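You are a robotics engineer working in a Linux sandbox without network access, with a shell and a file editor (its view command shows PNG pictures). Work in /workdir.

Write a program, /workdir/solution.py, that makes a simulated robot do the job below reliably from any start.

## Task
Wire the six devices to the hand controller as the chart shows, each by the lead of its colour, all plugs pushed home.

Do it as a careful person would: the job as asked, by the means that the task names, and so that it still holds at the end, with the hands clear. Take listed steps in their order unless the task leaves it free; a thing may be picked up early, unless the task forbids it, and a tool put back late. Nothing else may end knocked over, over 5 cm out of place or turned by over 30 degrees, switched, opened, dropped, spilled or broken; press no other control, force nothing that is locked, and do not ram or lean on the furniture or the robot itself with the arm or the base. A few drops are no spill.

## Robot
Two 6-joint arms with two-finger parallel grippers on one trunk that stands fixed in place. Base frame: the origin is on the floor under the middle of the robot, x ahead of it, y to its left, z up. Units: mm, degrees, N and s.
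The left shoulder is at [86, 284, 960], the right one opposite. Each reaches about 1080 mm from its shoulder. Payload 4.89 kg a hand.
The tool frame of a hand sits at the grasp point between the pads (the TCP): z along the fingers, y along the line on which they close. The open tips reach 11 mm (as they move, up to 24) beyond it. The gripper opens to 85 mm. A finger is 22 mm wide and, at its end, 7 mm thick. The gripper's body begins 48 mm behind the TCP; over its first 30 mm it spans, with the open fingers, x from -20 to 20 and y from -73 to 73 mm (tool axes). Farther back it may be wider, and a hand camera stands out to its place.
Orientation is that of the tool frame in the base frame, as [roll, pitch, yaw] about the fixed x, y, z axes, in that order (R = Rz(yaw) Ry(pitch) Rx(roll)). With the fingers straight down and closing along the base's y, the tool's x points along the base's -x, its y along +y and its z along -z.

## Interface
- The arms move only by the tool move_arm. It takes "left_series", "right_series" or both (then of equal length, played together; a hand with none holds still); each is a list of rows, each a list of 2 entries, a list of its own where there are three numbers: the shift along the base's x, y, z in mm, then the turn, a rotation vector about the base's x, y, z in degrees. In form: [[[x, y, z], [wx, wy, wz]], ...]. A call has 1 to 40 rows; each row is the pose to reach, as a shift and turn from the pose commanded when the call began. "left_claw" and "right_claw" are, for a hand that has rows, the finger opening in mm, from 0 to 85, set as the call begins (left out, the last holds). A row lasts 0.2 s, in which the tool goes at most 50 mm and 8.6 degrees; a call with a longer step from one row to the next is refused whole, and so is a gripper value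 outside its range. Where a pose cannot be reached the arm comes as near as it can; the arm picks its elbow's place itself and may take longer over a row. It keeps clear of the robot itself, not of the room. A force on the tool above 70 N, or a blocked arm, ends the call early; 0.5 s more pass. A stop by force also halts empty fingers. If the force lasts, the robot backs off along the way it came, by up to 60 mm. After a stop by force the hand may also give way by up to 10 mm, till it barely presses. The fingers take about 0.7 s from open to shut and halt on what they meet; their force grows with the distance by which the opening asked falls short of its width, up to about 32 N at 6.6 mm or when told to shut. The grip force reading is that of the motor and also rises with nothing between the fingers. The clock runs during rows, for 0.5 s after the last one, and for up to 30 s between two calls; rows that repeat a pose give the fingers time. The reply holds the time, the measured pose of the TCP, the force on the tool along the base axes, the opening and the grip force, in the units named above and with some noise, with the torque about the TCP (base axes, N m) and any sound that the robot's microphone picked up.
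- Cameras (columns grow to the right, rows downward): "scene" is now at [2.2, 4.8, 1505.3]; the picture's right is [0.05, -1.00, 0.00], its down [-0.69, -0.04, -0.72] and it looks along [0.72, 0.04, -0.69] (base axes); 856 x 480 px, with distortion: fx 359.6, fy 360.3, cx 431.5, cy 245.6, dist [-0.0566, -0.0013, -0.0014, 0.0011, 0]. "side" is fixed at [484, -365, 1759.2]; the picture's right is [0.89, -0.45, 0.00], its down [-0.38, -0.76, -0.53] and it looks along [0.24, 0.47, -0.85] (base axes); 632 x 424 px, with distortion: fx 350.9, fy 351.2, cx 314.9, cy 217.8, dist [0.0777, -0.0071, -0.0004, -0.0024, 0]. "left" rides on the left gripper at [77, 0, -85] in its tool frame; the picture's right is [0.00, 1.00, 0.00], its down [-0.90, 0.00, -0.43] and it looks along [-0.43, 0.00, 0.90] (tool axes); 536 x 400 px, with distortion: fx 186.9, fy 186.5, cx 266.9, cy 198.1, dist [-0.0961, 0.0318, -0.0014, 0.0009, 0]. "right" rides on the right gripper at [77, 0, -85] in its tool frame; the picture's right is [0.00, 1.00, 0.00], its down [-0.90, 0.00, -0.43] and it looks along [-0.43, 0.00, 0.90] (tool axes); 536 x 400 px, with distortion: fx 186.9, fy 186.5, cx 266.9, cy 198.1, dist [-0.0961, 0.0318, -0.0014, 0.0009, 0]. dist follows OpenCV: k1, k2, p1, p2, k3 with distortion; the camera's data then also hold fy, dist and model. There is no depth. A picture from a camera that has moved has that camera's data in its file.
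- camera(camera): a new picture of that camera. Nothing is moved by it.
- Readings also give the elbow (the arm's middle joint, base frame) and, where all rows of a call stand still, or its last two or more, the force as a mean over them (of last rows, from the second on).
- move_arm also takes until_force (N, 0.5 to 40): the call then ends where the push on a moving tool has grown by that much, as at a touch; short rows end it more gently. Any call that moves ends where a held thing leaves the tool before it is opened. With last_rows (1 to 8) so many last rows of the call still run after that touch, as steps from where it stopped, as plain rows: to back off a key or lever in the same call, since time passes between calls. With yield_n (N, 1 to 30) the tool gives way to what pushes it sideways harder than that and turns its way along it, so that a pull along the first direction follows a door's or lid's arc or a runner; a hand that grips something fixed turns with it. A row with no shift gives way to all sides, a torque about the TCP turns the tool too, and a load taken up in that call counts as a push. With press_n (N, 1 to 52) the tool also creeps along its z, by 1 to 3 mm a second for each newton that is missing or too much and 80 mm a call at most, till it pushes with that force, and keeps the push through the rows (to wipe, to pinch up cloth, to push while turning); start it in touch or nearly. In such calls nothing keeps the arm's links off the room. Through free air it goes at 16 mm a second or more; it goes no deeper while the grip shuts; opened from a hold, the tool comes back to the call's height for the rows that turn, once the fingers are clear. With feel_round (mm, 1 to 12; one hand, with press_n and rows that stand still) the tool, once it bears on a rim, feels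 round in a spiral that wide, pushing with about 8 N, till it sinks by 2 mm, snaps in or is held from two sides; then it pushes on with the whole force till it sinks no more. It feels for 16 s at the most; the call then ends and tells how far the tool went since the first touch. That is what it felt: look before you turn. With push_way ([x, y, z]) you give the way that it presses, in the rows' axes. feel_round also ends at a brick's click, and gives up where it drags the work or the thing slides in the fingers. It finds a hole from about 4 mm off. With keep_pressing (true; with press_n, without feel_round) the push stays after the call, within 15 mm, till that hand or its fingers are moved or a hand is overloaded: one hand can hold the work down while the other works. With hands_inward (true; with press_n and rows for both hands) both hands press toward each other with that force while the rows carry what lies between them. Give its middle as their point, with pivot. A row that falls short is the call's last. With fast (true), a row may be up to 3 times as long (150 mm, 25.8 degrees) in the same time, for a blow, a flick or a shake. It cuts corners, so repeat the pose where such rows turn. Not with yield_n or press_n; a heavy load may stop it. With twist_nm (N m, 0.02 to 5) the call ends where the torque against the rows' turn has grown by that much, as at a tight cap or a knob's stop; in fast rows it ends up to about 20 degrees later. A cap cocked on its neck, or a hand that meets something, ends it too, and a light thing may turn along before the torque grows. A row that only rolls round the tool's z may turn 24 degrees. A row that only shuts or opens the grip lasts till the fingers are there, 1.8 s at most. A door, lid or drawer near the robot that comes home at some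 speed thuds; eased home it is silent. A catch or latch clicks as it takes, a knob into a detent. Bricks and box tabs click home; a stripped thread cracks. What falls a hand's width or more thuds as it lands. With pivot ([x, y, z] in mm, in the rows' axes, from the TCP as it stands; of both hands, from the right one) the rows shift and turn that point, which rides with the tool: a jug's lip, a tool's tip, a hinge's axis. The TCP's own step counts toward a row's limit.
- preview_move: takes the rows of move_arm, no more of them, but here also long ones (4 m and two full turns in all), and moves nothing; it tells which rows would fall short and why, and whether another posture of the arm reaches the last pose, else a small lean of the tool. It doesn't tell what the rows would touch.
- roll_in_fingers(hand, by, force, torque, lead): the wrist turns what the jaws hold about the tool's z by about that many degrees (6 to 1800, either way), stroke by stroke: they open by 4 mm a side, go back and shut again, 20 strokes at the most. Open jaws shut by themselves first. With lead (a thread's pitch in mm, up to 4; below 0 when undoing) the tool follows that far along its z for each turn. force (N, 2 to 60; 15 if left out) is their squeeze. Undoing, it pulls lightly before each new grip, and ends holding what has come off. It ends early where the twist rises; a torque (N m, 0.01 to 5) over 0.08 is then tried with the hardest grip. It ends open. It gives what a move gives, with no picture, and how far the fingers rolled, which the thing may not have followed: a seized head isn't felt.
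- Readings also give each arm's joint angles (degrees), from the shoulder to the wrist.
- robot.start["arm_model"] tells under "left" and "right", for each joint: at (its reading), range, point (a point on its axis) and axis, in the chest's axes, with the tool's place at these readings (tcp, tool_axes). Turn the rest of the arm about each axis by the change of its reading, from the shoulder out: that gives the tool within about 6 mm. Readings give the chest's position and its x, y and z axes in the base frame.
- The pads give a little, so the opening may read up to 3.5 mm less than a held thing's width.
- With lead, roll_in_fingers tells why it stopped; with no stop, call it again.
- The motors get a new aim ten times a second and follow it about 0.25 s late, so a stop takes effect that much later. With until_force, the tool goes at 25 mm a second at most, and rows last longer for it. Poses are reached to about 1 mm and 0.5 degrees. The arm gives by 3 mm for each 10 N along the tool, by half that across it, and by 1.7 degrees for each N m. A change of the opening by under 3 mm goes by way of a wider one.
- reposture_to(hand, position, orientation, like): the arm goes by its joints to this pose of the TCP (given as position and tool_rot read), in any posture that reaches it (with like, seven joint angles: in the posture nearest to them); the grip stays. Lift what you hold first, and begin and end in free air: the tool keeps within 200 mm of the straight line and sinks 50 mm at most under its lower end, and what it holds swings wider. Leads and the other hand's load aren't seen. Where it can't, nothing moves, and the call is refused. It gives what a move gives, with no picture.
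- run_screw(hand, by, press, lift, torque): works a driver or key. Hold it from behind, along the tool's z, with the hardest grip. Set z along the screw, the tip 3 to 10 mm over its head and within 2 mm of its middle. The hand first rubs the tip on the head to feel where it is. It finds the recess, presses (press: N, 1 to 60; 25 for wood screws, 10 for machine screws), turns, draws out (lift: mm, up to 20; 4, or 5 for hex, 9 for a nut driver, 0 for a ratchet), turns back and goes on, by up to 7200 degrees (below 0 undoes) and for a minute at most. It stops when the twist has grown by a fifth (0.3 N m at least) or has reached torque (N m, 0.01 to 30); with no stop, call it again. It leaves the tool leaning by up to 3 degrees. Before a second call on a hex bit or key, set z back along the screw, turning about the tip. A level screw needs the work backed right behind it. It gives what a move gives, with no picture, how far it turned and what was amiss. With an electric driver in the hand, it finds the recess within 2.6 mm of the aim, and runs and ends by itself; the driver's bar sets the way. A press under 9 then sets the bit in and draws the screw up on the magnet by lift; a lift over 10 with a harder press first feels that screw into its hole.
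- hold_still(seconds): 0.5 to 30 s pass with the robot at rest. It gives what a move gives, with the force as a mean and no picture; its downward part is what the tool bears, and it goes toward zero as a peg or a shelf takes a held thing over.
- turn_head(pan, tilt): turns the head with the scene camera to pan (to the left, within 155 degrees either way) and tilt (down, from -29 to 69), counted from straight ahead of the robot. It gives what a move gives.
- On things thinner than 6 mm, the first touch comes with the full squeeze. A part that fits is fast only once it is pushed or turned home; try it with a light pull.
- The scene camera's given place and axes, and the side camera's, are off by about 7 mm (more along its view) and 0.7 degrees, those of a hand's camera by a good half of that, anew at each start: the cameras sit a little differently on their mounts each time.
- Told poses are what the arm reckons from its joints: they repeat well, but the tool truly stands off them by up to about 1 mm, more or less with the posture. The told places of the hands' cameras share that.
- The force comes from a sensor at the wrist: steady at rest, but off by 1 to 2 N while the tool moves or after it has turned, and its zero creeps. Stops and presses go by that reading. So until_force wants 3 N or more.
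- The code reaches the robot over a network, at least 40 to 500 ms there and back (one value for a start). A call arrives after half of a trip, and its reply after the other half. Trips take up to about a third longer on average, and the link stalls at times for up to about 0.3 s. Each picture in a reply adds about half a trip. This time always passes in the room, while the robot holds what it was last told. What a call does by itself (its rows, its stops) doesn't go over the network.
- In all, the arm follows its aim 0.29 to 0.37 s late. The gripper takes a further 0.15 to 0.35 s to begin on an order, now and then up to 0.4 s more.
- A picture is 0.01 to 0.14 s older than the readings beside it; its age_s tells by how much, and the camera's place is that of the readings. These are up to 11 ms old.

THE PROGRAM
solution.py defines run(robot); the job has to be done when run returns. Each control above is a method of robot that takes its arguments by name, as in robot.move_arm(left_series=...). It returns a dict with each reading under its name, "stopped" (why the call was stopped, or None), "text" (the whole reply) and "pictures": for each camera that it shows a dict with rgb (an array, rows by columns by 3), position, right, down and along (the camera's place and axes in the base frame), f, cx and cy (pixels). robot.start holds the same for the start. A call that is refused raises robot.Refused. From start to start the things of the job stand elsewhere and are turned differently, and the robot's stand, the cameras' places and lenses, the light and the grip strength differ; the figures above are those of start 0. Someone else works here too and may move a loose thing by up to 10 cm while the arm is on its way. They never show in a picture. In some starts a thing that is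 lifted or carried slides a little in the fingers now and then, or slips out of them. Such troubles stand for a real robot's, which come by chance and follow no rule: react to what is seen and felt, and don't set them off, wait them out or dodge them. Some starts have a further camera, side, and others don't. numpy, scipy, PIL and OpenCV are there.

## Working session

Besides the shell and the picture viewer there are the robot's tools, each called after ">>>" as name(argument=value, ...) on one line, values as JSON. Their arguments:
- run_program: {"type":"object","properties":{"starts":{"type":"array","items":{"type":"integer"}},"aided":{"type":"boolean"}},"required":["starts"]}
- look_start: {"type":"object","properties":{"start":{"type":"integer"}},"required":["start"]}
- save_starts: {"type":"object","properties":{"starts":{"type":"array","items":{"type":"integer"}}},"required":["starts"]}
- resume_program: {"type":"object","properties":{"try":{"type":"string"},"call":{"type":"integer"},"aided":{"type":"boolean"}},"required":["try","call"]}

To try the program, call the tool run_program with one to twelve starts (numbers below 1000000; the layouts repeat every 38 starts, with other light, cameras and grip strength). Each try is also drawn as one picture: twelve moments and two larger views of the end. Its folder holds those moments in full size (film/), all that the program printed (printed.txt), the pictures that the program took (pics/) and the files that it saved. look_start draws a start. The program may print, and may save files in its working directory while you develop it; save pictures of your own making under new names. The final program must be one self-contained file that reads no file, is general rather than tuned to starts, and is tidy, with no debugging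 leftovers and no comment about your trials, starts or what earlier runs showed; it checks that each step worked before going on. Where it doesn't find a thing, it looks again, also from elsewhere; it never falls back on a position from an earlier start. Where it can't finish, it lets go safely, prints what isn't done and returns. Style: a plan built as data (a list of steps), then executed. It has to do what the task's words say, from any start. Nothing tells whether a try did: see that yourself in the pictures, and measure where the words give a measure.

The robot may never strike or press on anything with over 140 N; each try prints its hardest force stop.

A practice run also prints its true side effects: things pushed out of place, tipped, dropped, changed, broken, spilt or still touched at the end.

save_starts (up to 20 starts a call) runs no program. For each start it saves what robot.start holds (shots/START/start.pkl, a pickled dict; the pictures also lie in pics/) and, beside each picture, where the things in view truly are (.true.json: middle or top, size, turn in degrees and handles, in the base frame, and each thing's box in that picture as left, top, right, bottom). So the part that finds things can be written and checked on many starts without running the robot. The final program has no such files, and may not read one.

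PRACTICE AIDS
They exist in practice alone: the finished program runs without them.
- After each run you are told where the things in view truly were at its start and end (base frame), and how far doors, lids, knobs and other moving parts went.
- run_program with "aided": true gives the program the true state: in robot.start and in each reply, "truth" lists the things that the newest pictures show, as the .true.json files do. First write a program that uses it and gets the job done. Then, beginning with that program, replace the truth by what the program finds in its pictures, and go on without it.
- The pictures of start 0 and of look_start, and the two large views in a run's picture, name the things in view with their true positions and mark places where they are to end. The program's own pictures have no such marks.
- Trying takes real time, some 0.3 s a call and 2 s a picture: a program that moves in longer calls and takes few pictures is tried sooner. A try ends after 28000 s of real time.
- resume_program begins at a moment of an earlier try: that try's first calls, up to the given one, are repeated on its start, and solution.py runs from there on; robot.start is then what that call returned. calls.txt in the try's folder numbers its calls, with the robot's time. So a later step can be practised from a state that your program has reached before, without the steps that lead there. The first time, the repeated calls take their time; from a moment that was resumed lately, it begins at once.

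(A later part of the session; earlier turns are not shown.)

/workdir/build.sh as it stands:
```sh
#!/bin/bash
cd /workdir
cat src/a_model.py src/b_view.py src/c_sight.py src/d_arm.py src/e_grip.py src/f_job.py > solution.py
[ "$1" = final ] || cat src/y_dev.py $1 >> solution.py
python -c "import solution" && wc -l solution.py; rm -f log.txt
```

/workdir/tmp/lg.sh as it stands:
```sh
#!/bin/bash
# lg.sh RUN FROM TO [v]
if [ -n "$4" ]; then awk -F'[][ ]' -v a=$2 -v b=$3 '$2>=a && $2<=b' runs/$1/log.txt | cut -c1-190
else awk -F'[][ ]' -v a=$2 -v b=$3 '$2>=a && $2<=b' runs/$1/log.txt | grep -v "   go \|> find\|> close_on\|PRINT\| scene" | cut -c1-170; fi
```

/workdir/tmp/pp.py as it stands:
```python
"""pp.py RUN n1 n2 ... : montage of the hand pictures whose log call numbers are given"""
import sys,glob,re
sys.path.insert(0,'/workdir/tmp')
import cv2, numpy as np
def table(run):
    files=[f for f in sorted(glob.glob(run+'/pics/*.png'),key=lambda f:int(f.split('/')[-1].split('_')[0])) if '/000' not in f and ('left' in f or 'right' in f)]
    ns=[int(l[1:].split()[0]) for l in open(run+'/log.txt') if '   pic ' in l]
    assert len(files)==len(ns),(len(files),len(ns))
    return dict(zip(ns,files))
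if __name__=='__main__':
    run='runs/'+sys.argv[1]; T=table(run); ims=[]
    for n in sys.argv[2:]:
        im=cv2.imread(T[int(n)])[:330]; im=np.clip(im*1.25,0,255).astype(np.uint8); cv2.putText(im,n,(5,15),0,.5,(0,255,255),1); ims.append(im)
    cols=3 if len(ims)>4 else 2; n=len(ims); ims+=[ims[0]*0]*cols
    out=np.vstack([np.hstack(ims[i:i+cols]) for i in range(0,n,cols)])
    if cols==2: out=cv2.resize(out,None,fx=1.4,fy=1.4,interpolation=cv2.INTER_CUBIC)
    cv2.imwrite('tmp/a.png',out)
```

>>> resume_program(try="029_start142", call=118, aided=true)

```text
start 142: the program ran to its end; ended at 531 s after 107 calls; force stops 0; side effects: none; picture: runs/031_start142/film.png
truly, at the start (base frame, mm): yellow lead middle [629.0, -375.0, 742.0]; yellow plug middle [713.0, -341.0, 746.0], turned -81.0 degrees; yellow plug middle [772.0, -366.0, 746.0], turned -81.0 degrees; blue lead middle [747.0, 238.0, 745.0]; blue plug middle [827.0, 186.0, 747.0], turned -109.0 degrees; blue plug middle [885.0, 215.0, 747.0], turned -111.0 degrees; white lead middle [644.0, 299.0, 742.0]; white plug middle [724.0, 336.0, 745.0], turned -52.0 degrees; white plug middle [747.0, 397.0, 745.0], turned -52.0 degrees; black lead middle [762.0, -398.0, 742.0]; black plug middle [845.0, -364.0, 745.0], turned -87.0 degrees; black plug middle [902.0, -396.0, 745.0], turned -87.0 degrees; green lead middle [816.0, 233.0, 742.0]; green plug middle [901.0, 268.0, 746.0], turned -54.0 degrees; green plug middle [924.0, 327.0, 746.0], turned -57.0 degrees; red lead middle [854.0, -478.0, 742.0]
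truly, at the end (base frame, mm): yellow lead middle [629.0, -375.0, 742.0]; yellow plug middle [713.0, -341.0, 746.0], turned -81.0 degrees; yellow plug middle [772.0, -366.0, 746.0], turned -81.0 degrees; blue lead middle [725.0, 45.0, 765.0]; blue plug middle [841.0, 14.0, 825.0], turned -90.0 degrees; blue plug middle [776.0, 15.0, 772.0], turned -90.0 degrees; white lead middle [643.0, 300.0, 742.0]; white plug middle [724.0, 337.0, 745.0], turned -54.0 degrees; white plug middle [747.0, 397.0, 745.0], turned -52.0 degrees; black lead middle [762.0, -398.0, 742.0]; black plug middle [845.0, -364.0, 745.0], turned -87.0 degrees; black plug middle [902.0, -396.0, 745.0], turned -87.0 degrees; green lead middle [703.0, -195.0, 774.0]; green plug middle [777.0, -215.0, 772.0], turned -90.0 degrees; green plug middle [841.0, -214.0, 825.0], turned -90.0 degrees; red lead middle [854.0, -478.0, 742.0]
{'FORCE SENSOR', 'TOUCH', 'TOUCH READER', 'FORCE'}
clock 530.7 calls 107
```

>>> resume_program(try="029_start142", call=94, aided=true)

```text
start 142: the program ran to its end; ended at 390 s after 71 calls; force stops 0; side effects: none; picture: runs/032_start142/film.png
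truly, at the start (base frame, mm): yellow lead middle [629.0, -375.0, 742.0]; yellow plug middle [713.0, -341.0, 746.0], turned -81.0 degrees; yellow plug middle [772.0, -366.0, 746.0], turned -81.0 degrees; blue lead middle [747.0, 238.0, 745.0]; blue plug middle [827.0, 186.0, 747.0], turned -109.0 degrees; blue plug middle [885.0, 215.0, 747.0], turned -111.0 degrees; white lead middle [644.0, 299.0, 742.0]; white plug middle [724.0, 336.0, 745.0], turned -52.0 degrees; white plug middle [747.0, 397.0, 745.0], turned -52.0 degrees; black lead middle [762.0, -398.0, 742.0]; black plug middle [845.0, -364.0, 745.0], turned -87.0 degrees; black plug middle [902.0, -396.0, 745.0], turned -87.0 degrees; green lead middle [816.0, 233.0, 742.0]; green plug middle [901.0, 268.0, 746.0], turned -54.0 degrees; green plug middle [924.0, 327.0, 746.0], turned -57.0 degrees; red lead middle [854.0, -478.0, 742.0]
truly, at the end (base frame, mm): yellow lead middle [629.0, -375.0, 742.0]; yellow plug middle [713.0, -341.0, 746.0], turned -81.0 degrees; yellow plug middle [772.0, -366.0, 746.0], turned -81.0 degrees; blue lead middle [722.0, 42.0, 767.0]; blue plug middle [841.0, 14.0, 825.0], turned -90.0 degrees; blue plug middle [776.0, 15.0, 772.0], turned -90.0 degrees; white lead middle [643.0, 299.0, 742.0]; white plug middle [724.0, 336.0, 745.0], turned -54.0 degrees; white plug middle [747.0, 397.0, 745.0], turned -52.0 degrees; black lead middle [762.0, -398.0, 742.0]; black plug middle [845.0, -364.0, 745.0], turned -87.0 degrees; black plug middle [902.0, -396.0, 745.0], turned -87.0 degrees; green lead middle [703.0, -195.0, 774.0]; green plug middle [777.0, -215.0, 772.0], turned -90.0 degrees; green plug middle [841.0, -214.0, 825.0], turned -90.0 degrees; red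 lead middle [854.0, -478.0, 742.0]
{'FORCE SENSOR', 'FORCE', 'TOUCH', 'TOUCH READER'}
clock 390.1 calls 71
```

```bash
cd /workdir && tmp/lg.sh 031_start142 0 200 | grep -v "   pic\|   true" | cut -c1-150; echo; tmp/lg.sh 032_start142 0 200 | grep -v "   pic\|   true" | cut -c1-150
```

```text
[000 0] == fill FORCE SENSOR 0
[014 296] < find []
[014 296] > start_over  blue
[017 302] > grip_seated  FORCE
[022 313] < close_on <left l20 c1.6>
[022 313] < grip_seated <left l20 c1.6>
[022 313] > draw_out <left l20 c1.6> FORCE
[024 318] > put_down  <left l20 c1.6> FORCE True
[024 318] < best_spot <blue [-70.0, 120.0, 7.0] y-90 s0.00>
[025 320] > hoist <left l20 c1.6> <blue [-70.0, 120.0, 7.0] y-90 s0.00> [-70.0, 355.0, 0.0]
[030 351] > lay <left l20 c1.6> <blue [-70.0, 120.0, 7.0] y-90 s0.00>
[035 358] == fill FORCE SENSOR 1
[038 365] < find [<blue [-88.4, 63.4, 7.0] y-111 s0.87>, <blue [-70.3, 119.7, 7.0] y-90 s0.82>]
[038 365] > examine <left l20 c1.5> <blue [-88.4, 63.4, 7.0] y-111 s0.87>
[040 371] < examine [<blue [-89.9, 63.5, 7.0] y-107 s1.02>, ]
[044 379] < close_on <left l20 c1.6>
[044 379] > hoist <left l20 c1.6> <blue [-15.0, 115.0, 32.0] y0 s0.00> [-85.0, 390.0, 0.0]
[050 414] > insert <left l20 c1.6> FORCE 0
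[060 434] < is_fast True
[063 437] == fill FORCE SENSOR 2
[066 442] < find [<blue [-80.7, 386.5, 7.0] y123 s0.87>]
[066 442] > examine <left l20 c1.5> <blue [-80.7, 386.5, 7.0] y123 s0.87>
[069 449] < examine [<blue [-83.1, 387.6, 7.0] y124 s1.03>, ]
[073 458] < close_on <left l20 c1.6 EDGE>
[073 458] > tip_over <left l20 c1.6 EDGE> 1
[081 476] < tip_over True
[082 476] == fill FORCE SENSOR 3
[085 483] < find [<blue [-76.1, 392.1, 7.0] y126 s0.92>]
[085 483] > examine <left l20 c1.5> <blue [-76.1, 392.1, 7.0] y126 s0.92>
[088 490] < examine [<blue [-77.5, 392.3, 7.0] y127 s1.07>, ]
[092 498] < close_on <left l20 c1.9>
[092 498] > insert <left l20 c1.9> FORCE SENSOR 0
[100 521] < is_fast True

[000 0] == fill FORCE 0
[004 206] < find [<blue [96.7, 302.4, 7.0] y13 s0.91>, <blue [43.9, 294.0, 7.0] y20 s0.80>]
[004 206] > examine <left l20 c1.5> <blue [43.9, 294.0, 7.0] y20 s0.80>
[006 209] < examine [<blue [42.2, 293.9, 7.0] y20 s0.99>, ]
[010 218] < close_on <left l20 c1.6>
[010 218] > put_down  <left l20 c1.6> FORCE True
[010 218] < best_spot <blue [-70.0, 120.0, 7.0] y-90 s0.00>
[010 218] > hoist <left l20 c1.6> <blue [-70.0, 120.0, 7.0] y-90 s0.00> [-70.0, 355.0, 0.0]
[015 252] > lay <left l20 c1.6> <blue [-70.0, 120.0, 7.0] y-90 s0.00>
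[020 260] == fill FORCE 1
[023 266] < find [<blue [-90.1, 56.7, 7.0] y-110 s0.89>, <blue [-70.5, 118.6, 7.0] y-90 s0.82>]
[023 266] > examine <left l20 c1.5> <blue [-90.1, 56.7, 7.0] y-110 s0.89>
[025 272] < examine [<blue [-91.1, 56.5, 7.0] y-106 s1.03>, ]
[029 280] < close_on <left l20 c1.7>
[029 280] > hoist <left l20 c1.7> <blue [-15.0, 115.0, 32.0] y0 s0.00> [-60.0, 390.0, 0.0]
[035 316] > insert <left l20 c1.7> FORCE 0
[045 336] < is_fast True
[048 340] == fill FORCE SENSOR 0
[051 344] < find [<blue [-77.4, 391.2, 7.0] y105 s0.93>]
[051 344] > examine <left l20 c1.5> <blue [-77.4, 391.2, 7.0] y105 s0.93>
[053 350] < examine [<blue [-78.6, 391.6, 7.0] y106 s1.09>, ]
[057 358] < close_on <left l20 c1.4>
[057 358] > insert <left l20 c1.4> FORCE SENSOR 0
[065 380] < is_fast True
```

```bash
cd /workdir && ./build.sh && python tmp/mock.py 0.08 0 10 | tail -3
```

```text
1452 solution.py
ok 10 of 10
```

>>> run_program(starts=[180,155,158,162,166,167,168,170,171,172,174,175], aided=false)

```text
start 180: the program ran to its end; ended at 904 s after 355 calls; force stops 0; side effects: none; picture: runs/033_start180/film.png
truly, at the start (base frame, mm): yellow lead middle [629.0, -375.0, 742.0]; yellow plug middle [713.0, -342.0, 746.0], turned -81.0 degrees; yellow plug middle [772.0, -366.0, 746.0], turned -81.0 degrees; blue lead middle [747.0, 238.0, 745.0]; blue plug middle [827.0, 186.0, 747.0], turned -109.0 degrees; blue plug middle [886.0, 215.0, 747.0], turned -111.0 degrees; white lead middle [644.0, 299.0, 742.0]; white plug middle [724.0, 336.0, 745.0], turned -52.0 degrees; white plug middle [747.0, 396.0, 745.0], turned -52.0 degrees; black lead middle [761.0, -399.0, 742.0]; black plug middle [845.0, -364.0, 745.0], turned -88.0 degrees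; black plug middle [902.0, -396.0, 745.0], turned -88.0 degrees; green lead middle [816.0, 233.0, 742.0]; green plug middle [901.0, 268.0, 746.0], turned -54.0 degrees; green plug middle [924.0, 327.0, 746.0], turned -57.0 degrees; red lead middle [854.0, -478.0, 742.0]
truly, at the end (base frame, mm): yellow lead middle [719.0, 14.0, 776.0]; yellow plug middle [777.0, -77.0, 772.0], turned -90.0 degrees; yellow plug middle [841.0, 90.0, 825.0], turned -90.0 degrees; blue lead middle [718.0, 34.0, 770.0]; blue plug middle [840.0, 14.0, 825.0], turned -90.0 degrees; blue plug middle [776.0, 14.0, 772.0], turned -90.0 degrees; white lead middle [721.0, -121.0, 771.0]; white plug middle [838.0, -63.0, 825.0], turned -90.0 degrees; white plug middle [774.0, -169.0, 771.0], turned -90.0 degrees; black lead middle [703.0, -104.0, 771.0]; black plug middle [774.0, -31.0, 772.0], turned -90.0 degrees; black plug middle [838.0, -138.0, 825.0], turned -90.0 degrees; green lead middle [706.0, -187.0, 774.0]; green plug middle [777.0, -215.0, 772.0], turned -90.0 degrees; green plug middle [841.0, -214.0, 825.0], turned -90.0 degrees; red lead middle [706.0, -214.0, 772.0]
All twelve plugs are home.
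clock 903.6 calls 355

start 155: the program ran to its end; ended at 787 s after 334 calls; force stops 0; side effects: none; picture: runs/033_start155/film.png
truly, at the start (base frame, mm): yellow lead middle [861.0, -456.0, 743.0]; yellow plug middle [948.0, -423.0, 746.0], turned -96.0 degrees; yellow plug middle [999.0, -463.0, 746.0], turned -96.0 degrees; blue lead middle [720.0, 227.0, 743.0]; blue plug middle [809.0, 211.0, 747.0], turned -88.0 degrees; blue plug middle [862.0, 247.0, 747.0], turned -88.0 degrees; white lead middle [652.0, 327.0, 744.0]; white plug middle [741.0, 339.0, 746.0], turned -67.0 degrees; white plug middle [776.0, 394.0, 745.0], turned -73.0 degrees; black lead middle [651.0, -442.0, 742.0]; black plug middle [721.0, -389.0, 745.0], turned -66.0 degrees; black plug middle [785.0, -398.0, 745.0], turned -66.0 degrees; green lead middle [610.0, 340.0, 742.0]; green plug middle [671.0, 277.0, 747.0], turned -118.0 degrees; green plug middle [744.0, 277.0, 746.0], turned -118.0 degrees; red lead middle [801.0, -601.0, 742.0]
truly, at the end (base frame, mm): yellow lead middle [724.0, 11.0, 778.0]; yellow plug middle [777.0, -77.0, 772.0], turned -90.0 degrees; yellow plug middle [841.0, 90.0, 825.0], turned -90.0 degrees; blue lead middle [704.0, 36.0, 772.0]; blue plug middle [776.0, 15.0, 772.0], turned -90.0 degrees; blue plug middle [840.0, 14.0, 825.0], turned -90.0 degrees; white lead middle [717.0, -111.0, 771.0]; white plug middle [774.0, -169.0, 772.0], turned -90.0 degrees; white plug middle [839.0, -62.0, 825.0], turned -90.0 degrees; black lead middle [701.0, -99.0, 776.0]; black plug middle [774.0, -31.0, 772.0], turned -90.0 degrees; black plug middle [838.0, -138.0, 826.0], turned -90.0 degrees; green lead middle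 [711.0, -187.0, 766.0]; green plug middle [777.0, -215.0, 772.0], turned -90.0 degrees; green plug middle [841.0, -214.0, 825.0], turned -90.0 degrees; red lead middle [706.0, -215.0, 775.0]
All twelve plugs are home.
clock 786.6 calls 334

start 158: the program ran to its end; ended at 860 s after 332 calls; force stops 0; side effects: none; picture: runs/033_start158/film.png
truly, at the start (base frame, mm): yellow lead middle [730.0, -427.0, 745.0]; yellow plug middle [800.0, -367.0, 746.0], turned -62.0 degrees; yellow plug middle [862.0, -372.0, 746.0], turned -59.0 degrees; blue lead middle [716.0, 345.0, 743.0]; blue plug middle [791.0, 295.0, 747.0], turned -112.0 degrees; blue plug middle [854.0, 306.0, 747.0], turned -112.0 degrees; white lead middle [668.0, 490.0, 742.0]; white plug middle [745.0, 447.0, 745.0], turned -106.0 degrees; white plug middle [807.0, 464.0, 745.0], turned -106.0 degrees; black lead middle [821.0, -338.0, 742.0]; black plug middle [907.0, -318.0, 745.0], turned -90.0 degrees; black plug middle [962.0, -353.0, 745.0], turned -90.0 degrees; green lead middle [689.0, 418.0, 742.0]; green plug middle [766.0, 370.0, 746.0], turned -110.0 degrees; green plug middle [829.0, 383.0, 746.0], turned -110.0 degrees; red lead middle [703.0, -425.0, 743.0]
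truly, at the end (base frame, mm): yellow lead middle [719.0, 113.0, 776.0]; yellow plug middle [777.0, 23.0, 772.0], turned -90.0 degrees; yellow plug middle [841.0, 190.0, 825.0], turned -90.0 degrees; blue lead middle [704.0, 136.0, 771.0]; blue plug middle [776.0, 115.0, 771.0], turned -90.0 degrees; blue plug middle [841.0, 114.0, 825.0], turned -90.0 degrees; white lead middle [722.0, -15.0, 775.0]; white plug middle [838.0, 38.0, 825.0], turned -90.0 degrees; white plug middle [774.0, -69.0, 772.0], turned -90.0 degrees; black lead middle [701.0, 3.0, 774.0]; black plug middle [775.0, 69.0, 772.0], turned -90.0 degrees; black plug middle [838.0, -38.0, 825.0], turned -90.0 degrees; green lead middle [706.0, -86.0, 773.0]; green plug middle [777.0, -115.0, 772.0], turned -90.0 degrees; green plug middle [841.0, -114.0, 825.0], turned -90.0 degrees; red lead middle [707.0, -120.0, 775.0]
All twelve plugs are home.
clock 859.6 calls 332

start 162: the program ran to its end; ended at 838 s after 335 calls; force stops 0; side effects: none; picture: runs/033_start162/film.png
truly, at the start (base frame, mm): yellow lead middle [871.0, -360.0, 742.0]; yellow plug middle [964.0, -357.0, 746.0], turned -108.0 degrees; yellow plug middle [1005.0, -407.0, 746.0], turned -108.0 degrees; blue lead middle [673.0, 222.0, 742.0]; blue plug middle [763.0, 227.0, 747.0], turned -75.0 degrees; blue plug middle [807.0, 274.0, 747.0], turned -75.0 degrees; white lead middle [799.0, 478.0, 742.0]; white plug middle [858.0, 412.0, 745.0], turned -125.0 degrees; white plug middle [922.0, 408.0, 745.0], turned -125.0 degrees; black lead middle [636.0, -310.0, 742.0]; black plug middle [722.0, -289.0, 745.0], turned -89.0 degrees; black plug middle [777.0, -322.0, 745.0], turned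 -89.0 degrees; green lead middle [817.0, 377.0, 742.0]; green plug middle [897.0, 334.0, 746.0], turned -106.0 degrees; green plug middle [959.0, 352.0, 746.0], turned -106.0 degrees; red lead middle [812.0, -427.0, 742.0]
truly, at the end (base frame, mm): yellow lead middle [715.0, 63.0, 783.0]; yellow plug middle [777.0, -27.0, 772.0], turned -90.0 degrees; yellow plug middle [841.0, 140.0, 825.0], turned -90.0 degrees; blue lead middle [703.0, 84.0, 772.0]; blue plug middle [777.0, 64.0, 772.0], turned -90.0 degrees; blue plug middle [841.0, 63.0, 825.0], turned -90.0 degrees; white lead middle [722.0, -67.0, 773.0]; white plug middle [838.0, -13.0, 825.0], turned -90.0 degrees; white plug middle [774.0, -119.0, 772.0], turned -90.0 degrees; black lead middle [702.0, -47.0, 773.0]; black plug middle [775.0, 19.0, 772.0], turned -90.0 degrees; black plug middle [838.0, -88.0, 825.0], turned -90.0 degrees; green lead middle [705.0, -138.0, 774.0]; green plug middle [777.0, -165.0, 772.0], turned -90.0 degrees; green plug middle [841.0, -164.0, 825.0], turned -90.0 degrees; red lead middle [706.0, -165.0, 772.0]
All twelve plugs are home.
clock 837.6 calls 335

start 166: the program ran to its end; ended at 932 s after 330 calls; force stops 0; side effects: none; picture: runs/033_start166/film.png
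truly, at the start (base frame, mm): yellow lead middle [706.0, -555.0, 743.0]; yellow plug middle [782.0, -508.0, 746.0], turned -71.0 degrees; yellow plug middle [848.0, -525.0, 746.0], turned -76.0 degrees; blue lead middle [806.0, 184.0, 743.0]; blue plug middle [885.0, 142.0, 747.0], turned -106.0 degrees; blue plug middle [947.0, 159.0, 747.0], turned -106.0 degrees; white lead middle [875.0, 349.0, 742.0]; white plug middle [941.0, 291.0, 745.0], turned -119.0 degrees; white plug middle [1006.0, 294.0, 745.0], turned -119.0 degrees; black lead middle [782.0, -500.0, 742.0]; black plug middle [848.0, -448.0, 745.0], turned -71.0 degrees; black plug middle [921.0, -458.0, 745.0], turned -66.0 degrees; green lead middle [677.0, 296.0, 742.0]; green plug middle [748.0, 240.0, 746.0], turned -116.0 degrees; green plug middle [812.0, 247.0, 746.0], turned -116.0 degrees; red lead middle [854.0, -579.0, 742.0]
truly, at the end (base frame, mm): yellow lead middle [719.0, -37.0, 776.0]; yellow plug middle [777.0, -127.0, 772.0], turned -90.0 degrees; yellow plug middle [841.0, 40.0, 825.0], turned -90.0 degrees; blue lead middle [704.0, -14.0, 771.0]; blue plug middle [776.0, -35.0, 772.0], turned -90.0 degrees; blue plug middle [841.0, -36.0, 825.0], turned -90.0 degrees; white lead middle [722.0, -165.0, 775.0]; white plug middle [838.0, -112.0, 825.0], turned -90.0 degrees; white plug middle [774.0, -219.0, 772.0], turned -90.0 degrees; black lead middle [701.0, -146.0, 774.0]; black plug middle [774.0, -81.0, 772.0], turned -90.0 degrees; black plug middle [839.0, -188.0, 825.0], turned -90.0 degrees; green lead middle [705.0, -238.0, 774.0]; green plug middle [777.0, -265.0, 772.0], turned -90.0 degrees; green plug middle [841.0, -264.0, 825.0], turned -90.0 degrees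; red lead middle [707.0, -268.0, 772.0]
All twelve plugs are home.
clock 931.5 calls 330

start 167: the program ran to its end; ended at 914 s after 334 calls; force stops 0; side effects: none; picture: runs/033_start167/film.png
truly, at the start (base frame, mm): yellow lead middle [849.0, -395.0, 742.0]; yellow plug middle [937.0, -375.0, 746.0], turned -90.0 degrees; yellow plug middle [992.0, -413.0, 746.0], turned -95.0 degrees; blue lead middle [844.0, 289.0, 743.0]; blue plug middle [934.0, 292.0, 747.0], turned -76.0 degrees; blue plug middle [979.0, 338.0, 747.0], turned -76.0 degrees; white lead middle [834.0, 550.0, 742.0]; white plug middle [892.0, 484.0, 745.0], turned -126.0 degrees; white plug middle [957.0, 480.0, 745.0], turned -126.0 degrees; black lead middle [817.0, -335.0, 742.0]; black plug middle [898.0, -301.0, 745.0], turned -79.0 degrees; black plug middle [959.0, -323.0, 745.0], turned -81.0 degrees; green lead middle [746.0, 349.0, 742.0]; green plug middle [836.0, 354.0, 746.0], turned -74.0 degrees; green plug middle [880.0, 402.0, 746.0], turned -74.0 degrees; red lead middle [645.0, -449.0, 739.0]
truly, at the end (base frame, mm): yellow lead middle [768.0, 115.0, 778.0]; yellow plug middle [827.0, 23.0, 772.0], turned -90.0 degrees; yellow plug middle [891.0, 190.0, 825.0], turned -90.0 degrees; blue lead middle [767.0, 135.0, 771.0]; blue plug middle [890.0, 114.0, 824.0], turned -90.0 degrees; blue plug middle [827.0, 115.0, 772.0], turned -90.0 degrees; white lead middle [772.0, -15.0, 774.0]; white plug middle [888.0, 38.0, 825.0], turned -90.0 degrees; white plug middle [824.0, -69.0, 772.0], turned -90.0 degrees; black lead middle [751.0, 3.0, 773.0]; black plug middle [825.0, 69.0, 772.0], turned -90.0 degrees; black plug middle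 [888.0, -38.0, 825.0], turned -90.0 degrees; green lead middle [755.0, -87.0, 773.0]; green plug middle [827.0, -115.0, 772.0], turned -90.0 degrees; green plug middle [891.0, -114.0, 825.0], turned -90.0 degrees; red lead middle [756.0, -117.0, 772.0]
All twelve plugs are home.
clock 912.9 calls 334

start 168: the program ran to its end; ended at 992 s after 402 calls; force stops 0; side effects: none; picture: runs/033_start168/film.png
truly, at the start (base frame, mm): yellow lead middle [856.0, -366.0, 744.0]; yellow plug middle [937.0, -314.0, 746.0], turned -89.0 degrees; yellow plug middle [992.0, -347.0, 746.0], turned -89.0 degrees; blue lead middle [670.0, 143.0, 742.0]; blue plug middle [757.0, 162.0, 747.0], turned -65.0 degrees; blue plug middle [793.0, 216.0, 747.0], turned -65.0 degrees; white lead middle [716.0, 468.0, 742.0]; white plug middle [794.0, 427.0, 745.0], turned -104.0 degrees; white plug middle [856.0, 447.0, 745.0], turned -104.0 degrees; black lead middle [676.0, -278.0, 742.0]; black plug middle [763.0, -291.0, 745.0], turned -111.0 degrees; black plug middle [802.0, -343.0, 745.0], turned -111.0 degrees; green lead middle [859.0, 330.0, 742.0]; green plug middle [947.0, 307.0, 746.0], turned -92.0 degrees; green plug middle [1003.0, 339.0, 746.0], turned -92.0 degrees; red lead middle [919.0, -424.0, 742.0]
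truly, at the end (base frame, mm): yellow lead middle [765.0, 66.0, 785.0]; yellow plug middle [827.0, -27.0, 772.0], turned -90.0 degrees; yellow plug middle [891.0, 140.0, 825.0], turned -90.0 degrees; blue lead middle [753.0, 84.0, 773.0]; blue plug middle [827.0, 65.0, 772.0], turned -90.0 degrees; blue plug middle [890.0, 64.0, 825.0], turned -90.0 degrees; white lead middle [774.0, -66.0, 773.0]; white plug middle [888.0, -12.0, 824.0], turned -90.0 degrees; white plug middle [824.0, -119.0, 772.0], turned -90.0 degrees; black lead middle [779.0, -75.0, 782.0]; black plug middle [888.0, -88.0, 823.0], turned -90.0 degrees; black plug middle [824.0, 19.0, 772.0], turned -90.0 degrees; green lead middle [758.0, -149.0, 771.0]; green plug middle [827.0, -165.0, 772.0], turned -90.0 degrees; green plug middle [891.0, -164.0, 825.0], turned -90.0 degrees; red lead middle [754.0, -160.0, 781.0]
the red lead to POWER SUPPLY: something is in the way of the fingers at the red plug
All twelve plugs are home.
clock 991.6 calls 402

start 170: the program ran to its end; ended at 861 s after 335 calls; force stops 0; side effects: none; picture: runs/033_start170/film.png
truly, at the start (base frame, mm): yellow lead middle [789.0, -497.0, 742.0]; yellow plug middle [878.0, -481.0, 746.0], turned -92.0 degrees; yellow plug middle [932.0, -517.0, 746.0], turned -92.0 degrees; blue lead middle [735.0, 160.0, 743.0]; blue plug middle [824.0, 167.0, 747.0], turned -73.0 degrees; blue plug middle [867.0, 216.0, 747.0], turned -73.0 degrees; white lead middle [858.0, 254.0, 742.0]; white plug middle [945.0, 261.0, 745.0], turned -73.0 degrees; white plug middle [988.0, 310.0, 745.0], turned -73.0 degrees; black lead middle [743.0, -429.0, 742.0]; black plug middle [824.0, -393.0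, 745.0], turned -79.0 degrees; black plug middle [884.0, -416.0, 745.0], turned -79.0 degrees; green lead middle [637.0, 309.0, 742.0]; green plug middle [723.0, 280.0, 746.0], turned -96.0 degrees; green plug middle [781.0, 308.0, 746.0], turned -96.0 degrees; red lead middle [706.0, -556.0, 742.0]
truly, at the end (base frame, mm): yellow lead middle [720.0, 13.0, 776.0]; yellow plug middle [777.0, -77.0, 772.0], turned -90.0 degrees; yellow plug middle [841.0, 90.0, 825.0], turned -90.0 degrees; blue lead middle [704.0, 36.0, 771.0]; blue plug middle [776.0, 14.0, 772.0], turned -90.0 degrees; blue plug middle [841.0, 13.0, 825.0], turned -90.0 degrees; white lead middle [722.0, -116.0, 774.0]; white plug middle [838.0, -63.0, 825.0], turned -90.0 degrees; white plug middle [774.0, -169.0, 772.0], turned -90.0 degrees; black lead middle [701.0, -96.0, 774.0]; black plug middle [774.0, -31.0, 772.0], turned -90.0 degrees; black plug middle [838.0, -138.0, 825.0], turned -90.0 degrees; green lead middle [707.0, -189.0, 769.0]; green plug middle [777.0, -215.0, 772.0], turned -90.0 degrees; green plug middle [841.0, -214.0, 825.0], turned -90.0 degrees; red lead middle [705.0, -220.0, 781.0]
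All twelve plugs are home.
clock 860.7 calls 335

start 171: the program ran to its end; ended at 860 s after 329 calls; force stops 0; side effects: none; picture: runs/033_start171/film.png
truly, at the start (base frame, mm): yellow lead middle [768.0, -475.0, 742.0]; yellow plug middle [846.0, -429.0, 746.0], turned -72.0 degrees; yellow plug middle [908.0, -444.0, 746.0], turned -72.0 degrees; blue lead middle [790.0, 222.0, 743.0]; blue plug middle [873.0, 257.0, 747.0], turned -55.0 degrees; blue plug middle [898.0, 317.0, 747.0], turned -55.0 degrees; white lead middle [858.0, 396.0, 742.0]; white plug middle [945.0, 381.0, 745.0], turned -87.0 degrees; white plug middle [998.0, 418.0, 745.0], turned -87.0 degrees; black lead middle [848.0, -370.0, 742.0]; black plug middle [932.0, -344.0, 745.0], turned -86.0 degrees; black plug middle [989.0, -374.0, 745.0], turned -86.0 degrees; green lead middle [633.0, 345.0, 742.0]; green plug middle [708.0, 295.0, 746.0], turned -111.0 degrees; green plug middle [772.0, 307.0, 746.0], turned -111.0 degrees; red lead middle [641.0, -541.0, 742.0]
truly, at the end (base frame, mm): yellow lead middle [718.0, 64.0, 778.0]; yellow plug middle [777.0, -27.0, 772.0], turned -90.0 degrees; yellow plug middle [841.0, 140.0, 825.0], turned -90.0 degrees; blue lead middle [719.0, 86.0, 770.0]; blue plug middle [841.0, 63.0, 825.0], turned -90.0 degrees; blue plug middle [776.0, 64.0, 772.0], turned -90.0 degrees; white lead middle [725.0, -65.0, 778.0]; white plug middle [838.0, -13.0, 825.0], turned -90.0 degrees; white plug middle [774.0, -119.0, 772.0], turned -90.0 degrees; black lead middle [709.0, -57.0, 782.0]; black plug middle [838.0, -88.0, 825.0], turned -90.0 degrees; black plug middle [775.0, 19.0, 772.0], turned -90.0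 degrees; green lead middle [707.0, -139.0, 769.0]; green plug middle [777.0, -165.0, 772.0], turned -90.0 degrees; green plug middle [841.0, -164.0, 825.0], turned -90.0 degrees; red lead middle [708.0, -164.0, 771.0]
All twelve plugs are home.
clock 859.4 calls 329

start 172: the program ran to its end; ended at 772 s after 328 calls; force stops 0; side effects: none; picture: runs/033_start172/film.png
truly, at the start (base frame, mm): yellow lead middle [727.0, -475.0, 742.0]; yellow plug middle [798.0, -419.0, 746.0], turned -64.0 degrees; yellow plug middle [863.0, -426.0, 746.0], turned -64.0 degrees; blue lead middle [824.0, 296.0, 744.0]; blue plug middle [905.0, 271.0, 747.0], turned -109.0 degrees; blue plug middle [968.0, 285.0, 747.0], turned -109.0 degrees; white lead middle [822.0, 393.0, 742.0]; white plug middle [910.0, 396.0, 745.0], turned -75.0 degrees; white plug middle [955.0, 443.0, 745.0], turned -76.0 degrees; black lead middle [833.0, -381.0, 742.0]; black plug middle [916.0, -350.0, 745.0], turned -82.0 degrees; black plug middle [975.0, -376.0, 745.0], turned -82.0 degrees; green lead middle [702.0, 381.0, 744.0]; green plug middle [777.0, 321.0, 746.0], turned -119.0 degrees; green plug middle [831.0, 327.0, 747.0], turned -121.0 degrees; red lead middle [745.0, -579.0, 742.0]
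truly, at the end (base frame, mm): yellow lead middle [717.0, 63.0, 780.0]; yellow plug middle [777.0, -27.0, 772.0], turned -90.0 degrees; yellow plug middle [841.0, 140.0, 825.0], turned -90.0 degrees; blue lead middle [702.0, 53.0, 773.0]; blue plug middle [776.0, 65.0, 772.0], turned -90.0 degrees; blue plug middle [841.0, 64.0, 825.0], turned -90.0 degrees; white lead middle [722.0, -66.0, 775.0]; white plug middle [838.0, -13.0, 825.0], turned -90.0 degrees; white plug middle [774.0, -119.0, 772.0], turned -90.0 degrees; black lead middle [701.0, -46.0, 774.0]; black plug middle [774.0, 19.0, 772.0], turned -90.0 degrees; black plug middle [838.0, -88.0, 825.0], turned -90.0 degrees; green lead middle [705.0, -137.0, 773.0]; green plug middle [777.0, -165.0, 772.0], turned -90.0 degrees; green plug middle [841.0, -164.0, 825.0], turned -90.0 degrees; red lead middle [706.0, -168.0, 772.0]
All twelve plugs are home.
clock 771.6 calls 328

start 174: the program ran to its end; ended at 917 s after 352 calls; force stops 0; side effects: none; picture: runs/033_start174/film.png
truly, at the start (base frame, mm): yellow lead middle [809.0, -315.0, 742.0]; yellow plug middle [900.0, -312.0, 746.0], turned -101.0 degrees; yellow plug middle [947.0, -356.0, 746.0], turned -101.0 degrees; blue lead middle [705.0, 281.0, 743.0]; blue plug middle [789.0, 313.0, 747.0], turned -56.0 degrees; blue plug middle [815.0, 372.0, 747.0], turned -56.0 degrees; white lead middle [702.0, 471.0, 742.0]; white plug middle [783.0, 508.0, 745.0], turned -53.0 degrees; white plug middle [806.0, 568.0, 745.0], turned -53.0 degrees; black lead middle [652.0, -197.0, 742.0]; black plug middle [740.0, -190.0, 745.0], turned -99.0 degrees; black plug middle [789.0, -233.0, 745.0], turned -99.0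 degrees; green lead middle [768.0, 509.0, 745.0]; green plug middle [841.0, 453.0, 746.0], turned -102.0 degrees; green plug middle [902.0, 475.0, 746.0], turned -102.0 degrees; red lead middle [681.0, -430.0, 742.0]
truly, at the end (base frame, mm): yellow lead middle [719.0, 163.0, 776.0]; yellow plug middle [777.0, 73.0, 772.0], turned -90.0 degrees; yellow plug middle [841.0, 240.0, 825.0], turned -90.0 degrees; blue lead middle [704.0, 186.0, 772.0]; blue plug middle [777.0, 165.0, 772.0], turned -90.0 degrees; blue plug middle [840.0, 164.0, 825.0], turned -90.0 degrees; white lead middle [722.0, 37.0, 776.0]; white plug middle [838.0, 88.0, 825.0], turned -90.0 degrees; white plug middle [774.0, -19.0, 772.0], turned -90.0 degrees; black lead middle [701.0, 54.0, 775.0]; black plug middle [775.0, 119.0, 772.0], turned -90.0 degrees; black plug middle [838.0, 12.0, 826.0], turned -90.0 degrees; green lead middle [714.0, -33.0, 767.0]; green plug middle [777.0, -65.0, 772.0], turned -90.0 degrees; green plug middle [841.0, -64.0, 825.0], turned -90.0 degrees; red lead middle [706.0, -65.0, 775.0]
All twelve plugs are home.
clock 916.8 calls 352

start 175: the program ran to its end; ended at 804 s after 331 calls; force stops 0; side effects: none; picture: runs/033_start175/film.png
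truly, at the start (base frame, mm): yellow lead middle [829.0, -507.0, 742.0]; yellow plug middle [909.0, -465.0, 746.0], turned -75.0 degrees; yellow plug middle [971.0, -484.0, 746.0], turned -75.0 degrees; blue lead middle [794.0, 201.0, 743.0]; blue plug middle [882.0, 184.0, 747.0], turned -88.0 degrees; blue plug middle [936.0, 220.0, 747.0], turned -88.0 degrees; white lead middle [789.0, 332.0, 742.0]; white plug middle [875.0, 350.0, 745.0], turned -66.0 degrees; white plug middle [912.0, 403.0, 745.0], turned -66.0 degrees; black lead middle [861.0, -455.0, 742.0]; black plug middle [934.0, -414.0, 745.0], turned -62.0 degrees; black plug middle [999.0, -418.0, 745.0], turned -62.0 degrees; green lead middle [846.0, 286.0, 742.0]; green plug middle [936.0, 278.0, 746.0], turned -82.0 degrees; green plug middle [986.0, 320.0, 746.0], turned -82.0 degrees; red lead middle [815.0, -616.0, 742.0]
truly, at the end (base frame, mm): yellow lead middle [718.0, 14.0, 778.0]; yellow plug middle [777.0, -77.0, 772.0], turned -90.0 degrees; yellow plug middle [841.0, 90.0, 825.0], turned -90.0 degrees; blue lead middle [719.0, 34.0, 772.0]; blue plug middle [840.0, 14.0, 825.0], turned -90.0 degrees; blue plug middle [777.0, 15.0, 772.0], turned -90.0 degrees; white lead middle [720.0, -118.0, 776.0]; white plug middle [838.0, -63.0, 825.0], turned -90.0 degrees; white plug middle [774.0, -169.0, 772.0], turned -90.0 degrees; black lead middle [701.0, -87.0, 774.0]; black plug middle [774.0, -31.0, 772.0], turned -90.0 degrees; black plug middle [838.0, -138.0, 825.0], turned -90.0 degrees; green lead middle [705.0, -189.0, 773.0]; green plug middle [777.0, -215.0, 772.0], turned -90.0 degrees; green plug middle [841.0, -214.0, 825.0], turned -90.0 degrees; red lead middle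 [706.0, -218.0, 773.0]
All twelve plugs are home.
clock 803.5 calls 331
```

```bash
cd /workdir && for r in runs/033_*; do echo -n "$r: "; grep " gap " $r/log.txt | tail -24 | awk '{g=$NF; $1="";$2="";$3="";$NF=""; if(!($0 in m)|| g<m[$0]) m[$0]=g} END{mx=0; for(k in m){ if(m[k]>mx){mx=m[k];w=k}; if(k ~ /POWER/) printf "%s=%s ",k,m[k]}; printf " max %s %s n=%d\n",mx,w,length(m)}'; done; tmp/lg.sh 033_start168 180 402 | grep -v "   pic\|   true\|gap" | cut -c1-140
```

```text
runs/033_start155:    POWER SUPPLY =0.75    POWER =-0.5  max 0.75    POWER SUPPLY  n=12
runs/033_start158:    POWER SUPPLY =0.5    POWER =-0.25  max 1.75    RING LIGHT  n=12
runs/033_start162:    POWER SUPPLY =1.75    POWER =-0.5  max 1.75    POWER SUPPLY  n=12
runs/033_start166:    POWER SUPPLY =0.75    POWER =-0.25  max 1.25    RING LIGHT  n=12
runs/033_start167:    POWER SUPPLY =1.0    POWER =-0.0  max 1.75    RING LIGHT  n=12
runs/033_start168:    POWER SUPPLY =1.0    POWER =-0.0  max 1.25    TOUCH READER  n=12
runs/033_start170:    POWER SUPPLY =0.75    POWER =-0.5  max 0.75    POWER SUPPLY  n=12
runs/033_start171:    POWER SUPPLY =1.0    POWER =-0.25  max 1.5    RING LIGHT  n=12
runs/033_start172:    POWER SUPPLY =0.5    POWER =-0.25  max 1.5    RING LIGHT  n=12
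runs/033_start174:    POWER SUPPLY =0.75    POWER =-0.5  max 1.75    RING LIGHT  n=12
runs/033_start175:    POWER SUPPLY =0.25    POWER =-0.25  max 1.75    RING LIGHT  n=12
runs/033_start180:    POWER SUPPLY =0.5    POWER =-0.5  max 1.25    RING LIGHT  n=12
[182 434] < close_on <right l32 c4.2>
[182 434] > insert <right l32 c4.2> RING LIGHT 0
[191 459] < is_fast True
[193 462] == fill POWER 0
[196 468] < find [<red [164.6, -393.5, 6.5] y-24 s0.86>, <red [198.7, -447.8, 6.5] y-25 s0.86>]
[196 468] > examine <right l20 c1.5> <red [164.6, -393.5, 6.5] y-24 s0.86>
[198 471] < examine [<red [163.8, -393.4, 6.5] y-26 s1.06>, ]
[202 480] < close_on <right l20 c1.9>
[202 480] > hoist <right l20 c1.9> <red [-15.0, -23.0, 32.0] y0 s0.00> [-85.0, -298.0, 0.0]
[207 515] > insert <right l20 c1.9> POWER 0
[214 531] < is_fast True
[216 534] == fill POWER SUPPLY 0
[219 539] < find [<red [-69.8, -304.6, 6.5] y-67 s0.89>]
[219 539] > examine <right l20 c1.5> <red [-69.8, -304.6, 6.5] y-67 s0.89>
[221 544] < examine [<red [-70.5, -303.8, 6.5] y-66 s1.05>, ]
[223 548] !! close_on something is in the way of the fingers at the red plug
[224 548] > let_go 
[224 548] == fill POWER SUPPLY 1
[227 554] < find [<red [-69.5, -304.7, 6.5] y-66 s0.88>]
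[227 554] > drag  <red [-69.5, -304.7, 6.5] y-66 s0.88> POWER SUPPLY
[229 557] < best_spot <red [-99.5, -334.7, 6.5] y-66 s0.88>
[235 572] == fill POWER SUPPLY 2
[238 577] < find [<red [-88.5, -316.9, 6.5] y-74 s0.88>]
[238 577] > examine <right l20 c1.5> <red [-88.5, -316.9, 6.5] y-74 s0.88>
[240 582] < examine [<red [-88.9, -316.1, 6.5] y-74 s1.06>, ]
[244 591] < close_on <right l20 c2.1>
[244 591] > insert <right l20 c2.1> POWER SUPPLY 0
[252 612] < is_fast True
[255 615] == fill WRIST 0
[258 619] < find [<black [-77.3, -250.8, 5.5] y-39 s0.84>, <black [-42.4, -289.5, 5.5] y-20 s0.85>]
[258 619] > examine <right l20 c1.5> <black [-77.3, -250.8, 5.5] y-39 s0.84>
[260 623] < examine [<black [-77.4, -249.3, 5.5] y-38 s0.98>, ]
[264 632] < close_on <right l20 c1.0>
[264 632] > hoist <right l20 c1.0> <black [-15.0, 69.0, 32.0] y0 s0.00> [-85.0, -206.0, 0.0]
[270 668] > insert <right l20 c1.0> WRIST 0
[277 684] < is_fast True
[279 687] == fill PALM CAMERA 0
[283 696] < find [<white [-46.4, 477.3, 5.5] y-18 s0.87>, <white [16.7, 495.6, 5.5] y-14 s0.88>]
[283 696] > examine <left l20 c1.5> <white [-46.4, 477.3, 5.5] y-18 s0.87>
[285 700] < examine [<white [-45.2, 478.1, 5.5] y-17 s0.78>, ]
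[289 709] < close_on <left l20 c1.2>
[289 709] > hoist <left l20 c1.2> <white [49.0, 38.0, 85.0] y0 s0.00> [-85.0, 313.0, 0.0]
[294 742] > insert <left l20 c1.2> PALM CAMERA 0
[301 759] < is_fast True
[303 762] == fill PALM 0
[306 766] < find [<white [-124.4, 280.7, 5.5] y88 s0.87>]
[306 766] > examine <left l20 c1.5> <white [-124.4, 280.7, 5.5] y88 s0.87>
[308 772] < examine [<white [-124.2, 282.0, 5.5] y87 s1.05>, ]
[312 780] < close_on <left l20 c1.6>
[312 780] > insert <left l20 c1.6> PALM 0
[320 802] < is_fast True
[322 806] == fill WRIST CAMERA 0
[337 834] < find []
[337 834] > start_over  black
[337 834] > grip_seated  WRIST
[343 850] < close_on <right l20 c1.8>
[343 850] < grip_seated <right l20 c1.8>
[343 850] > draw_out <right l20 c1.8> WRIST
[345 856] > hoist <right l20 c1.8> <black [49.0, -38.0, 85.0] y0 s0.00> [-60.0, -313.0, 0.0]
[350 890] > insert <right l20 c1.8> WRIST CAMERA 0
[357 906] < is_fast True
[359 909] == fill WRIST CAMERA 1
[362 913] < find [<black [-78.1, -285.7, 5.5] y-71 s0.87>]
[362 913] > examine <right l20 c1.5> <black [-78.1, -285.7, 5.5] y-71 s0.87>
[364 918] < examine [<black [-77.9, -283.1, 5.5] y-71 s1.05>, ]
[368 927] < close_on <right l20 c1.4>
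[368 927] > insert <right l20 c1.4> WRIST 0
[376 948] < is_fast True
```

View /workdir/runs/033_start168/film.png

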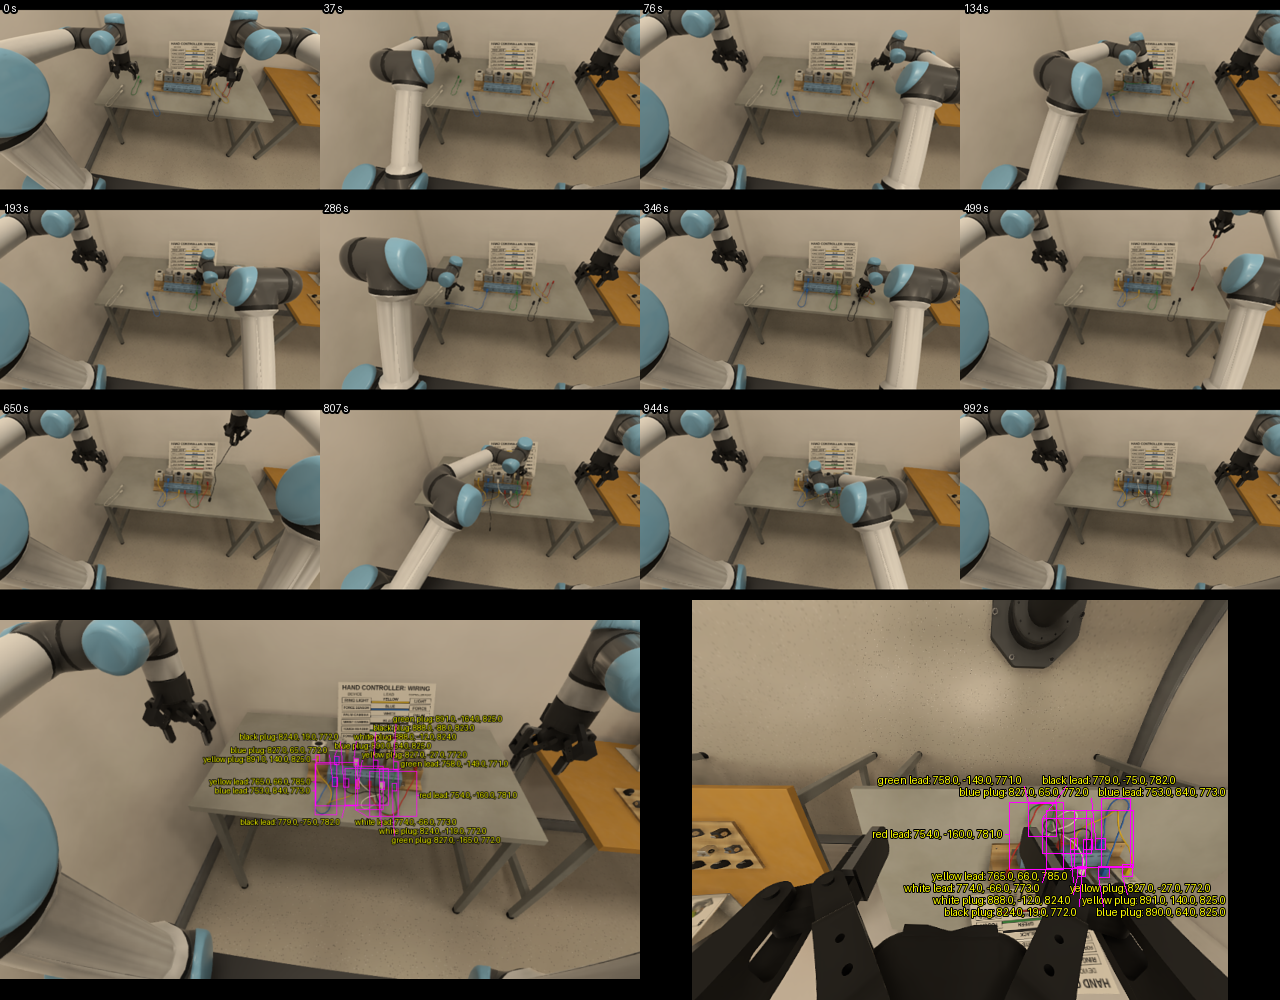

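```bash
cd /workdir && grep "   pic" runs/033_start168/log.txt | awk -F'[][ ]' '$2>=255 {print $2}' | tr '\n' ' '; python tmp/pp.py 033_start168 258 260 $(grep "   pic" runs/033_start168/log.txt | awk -F'[][ ]' '$2>=323 && $2<=337 {print $2}' | head -3) 362
```

```text
258 260 283 285 306 308 326 328 330 333 335 337 362 364 382 385 389 392 394 397 399 
```

View /workdir/tmp/a.png

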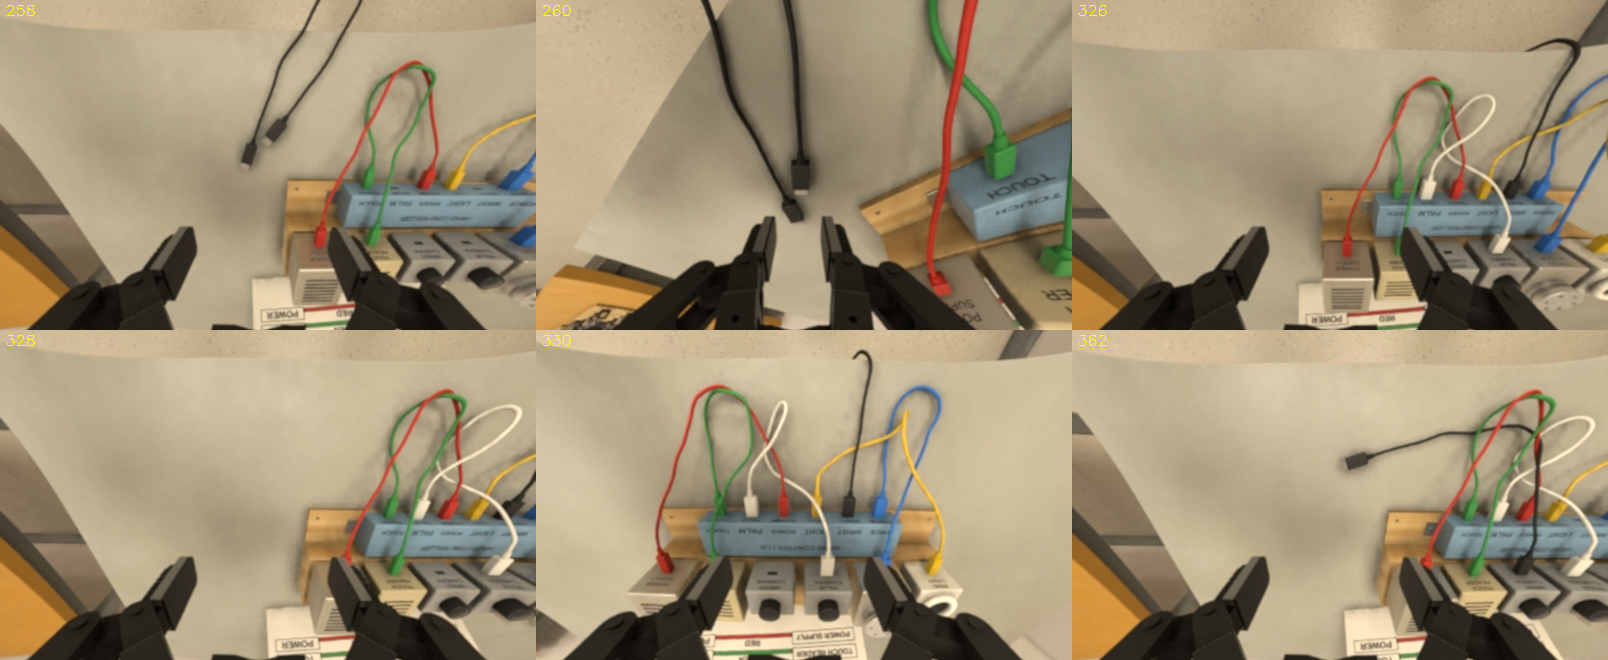

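```bash
cd /workdir && ls runs/033_start168 runs/033_start168/film | head -40; ls runs/033_start168/pics | tail -12; cat runs/033_start168/pics/$(ls runs/033_start168/pics | grep "right.json" | tail -1)
```

```text
runs/033_start168:
calls.txt
data.pkl
film
film.png
log.txt
pics
printed.txt
solution.py

runs/033_start168/film:
00_0s.png
01_37s.png
02_76s.png
03_134s.png
04_193s.png
05_286s.png
06_346s.png
07_499s.png
08_650s.png
09_807s.png
10_944s.png
11_992s.png
436_left.json
436_left.png
439_left.json
439_left.png
441_left.json
441_left.png
444_right.json
444_right.png
446_right.json
446_right.png
449_scene.json
449_scene.png
{"position": [830.7, -209.1, 1008.4], "right": [-0.0106, 1.0, -0.0003], "down": [0.816, 0.0088, 0.578], "along": [0.5779, 0.0058, -0.8161], "f": 186.9, "cx": 266.9, "cy": 198.1, "fy": 186.5, "dist": [-0.0961, 0.0318, -0.0014, 0.0009, 0], "model": "radial", "age_s": 0.035}
```

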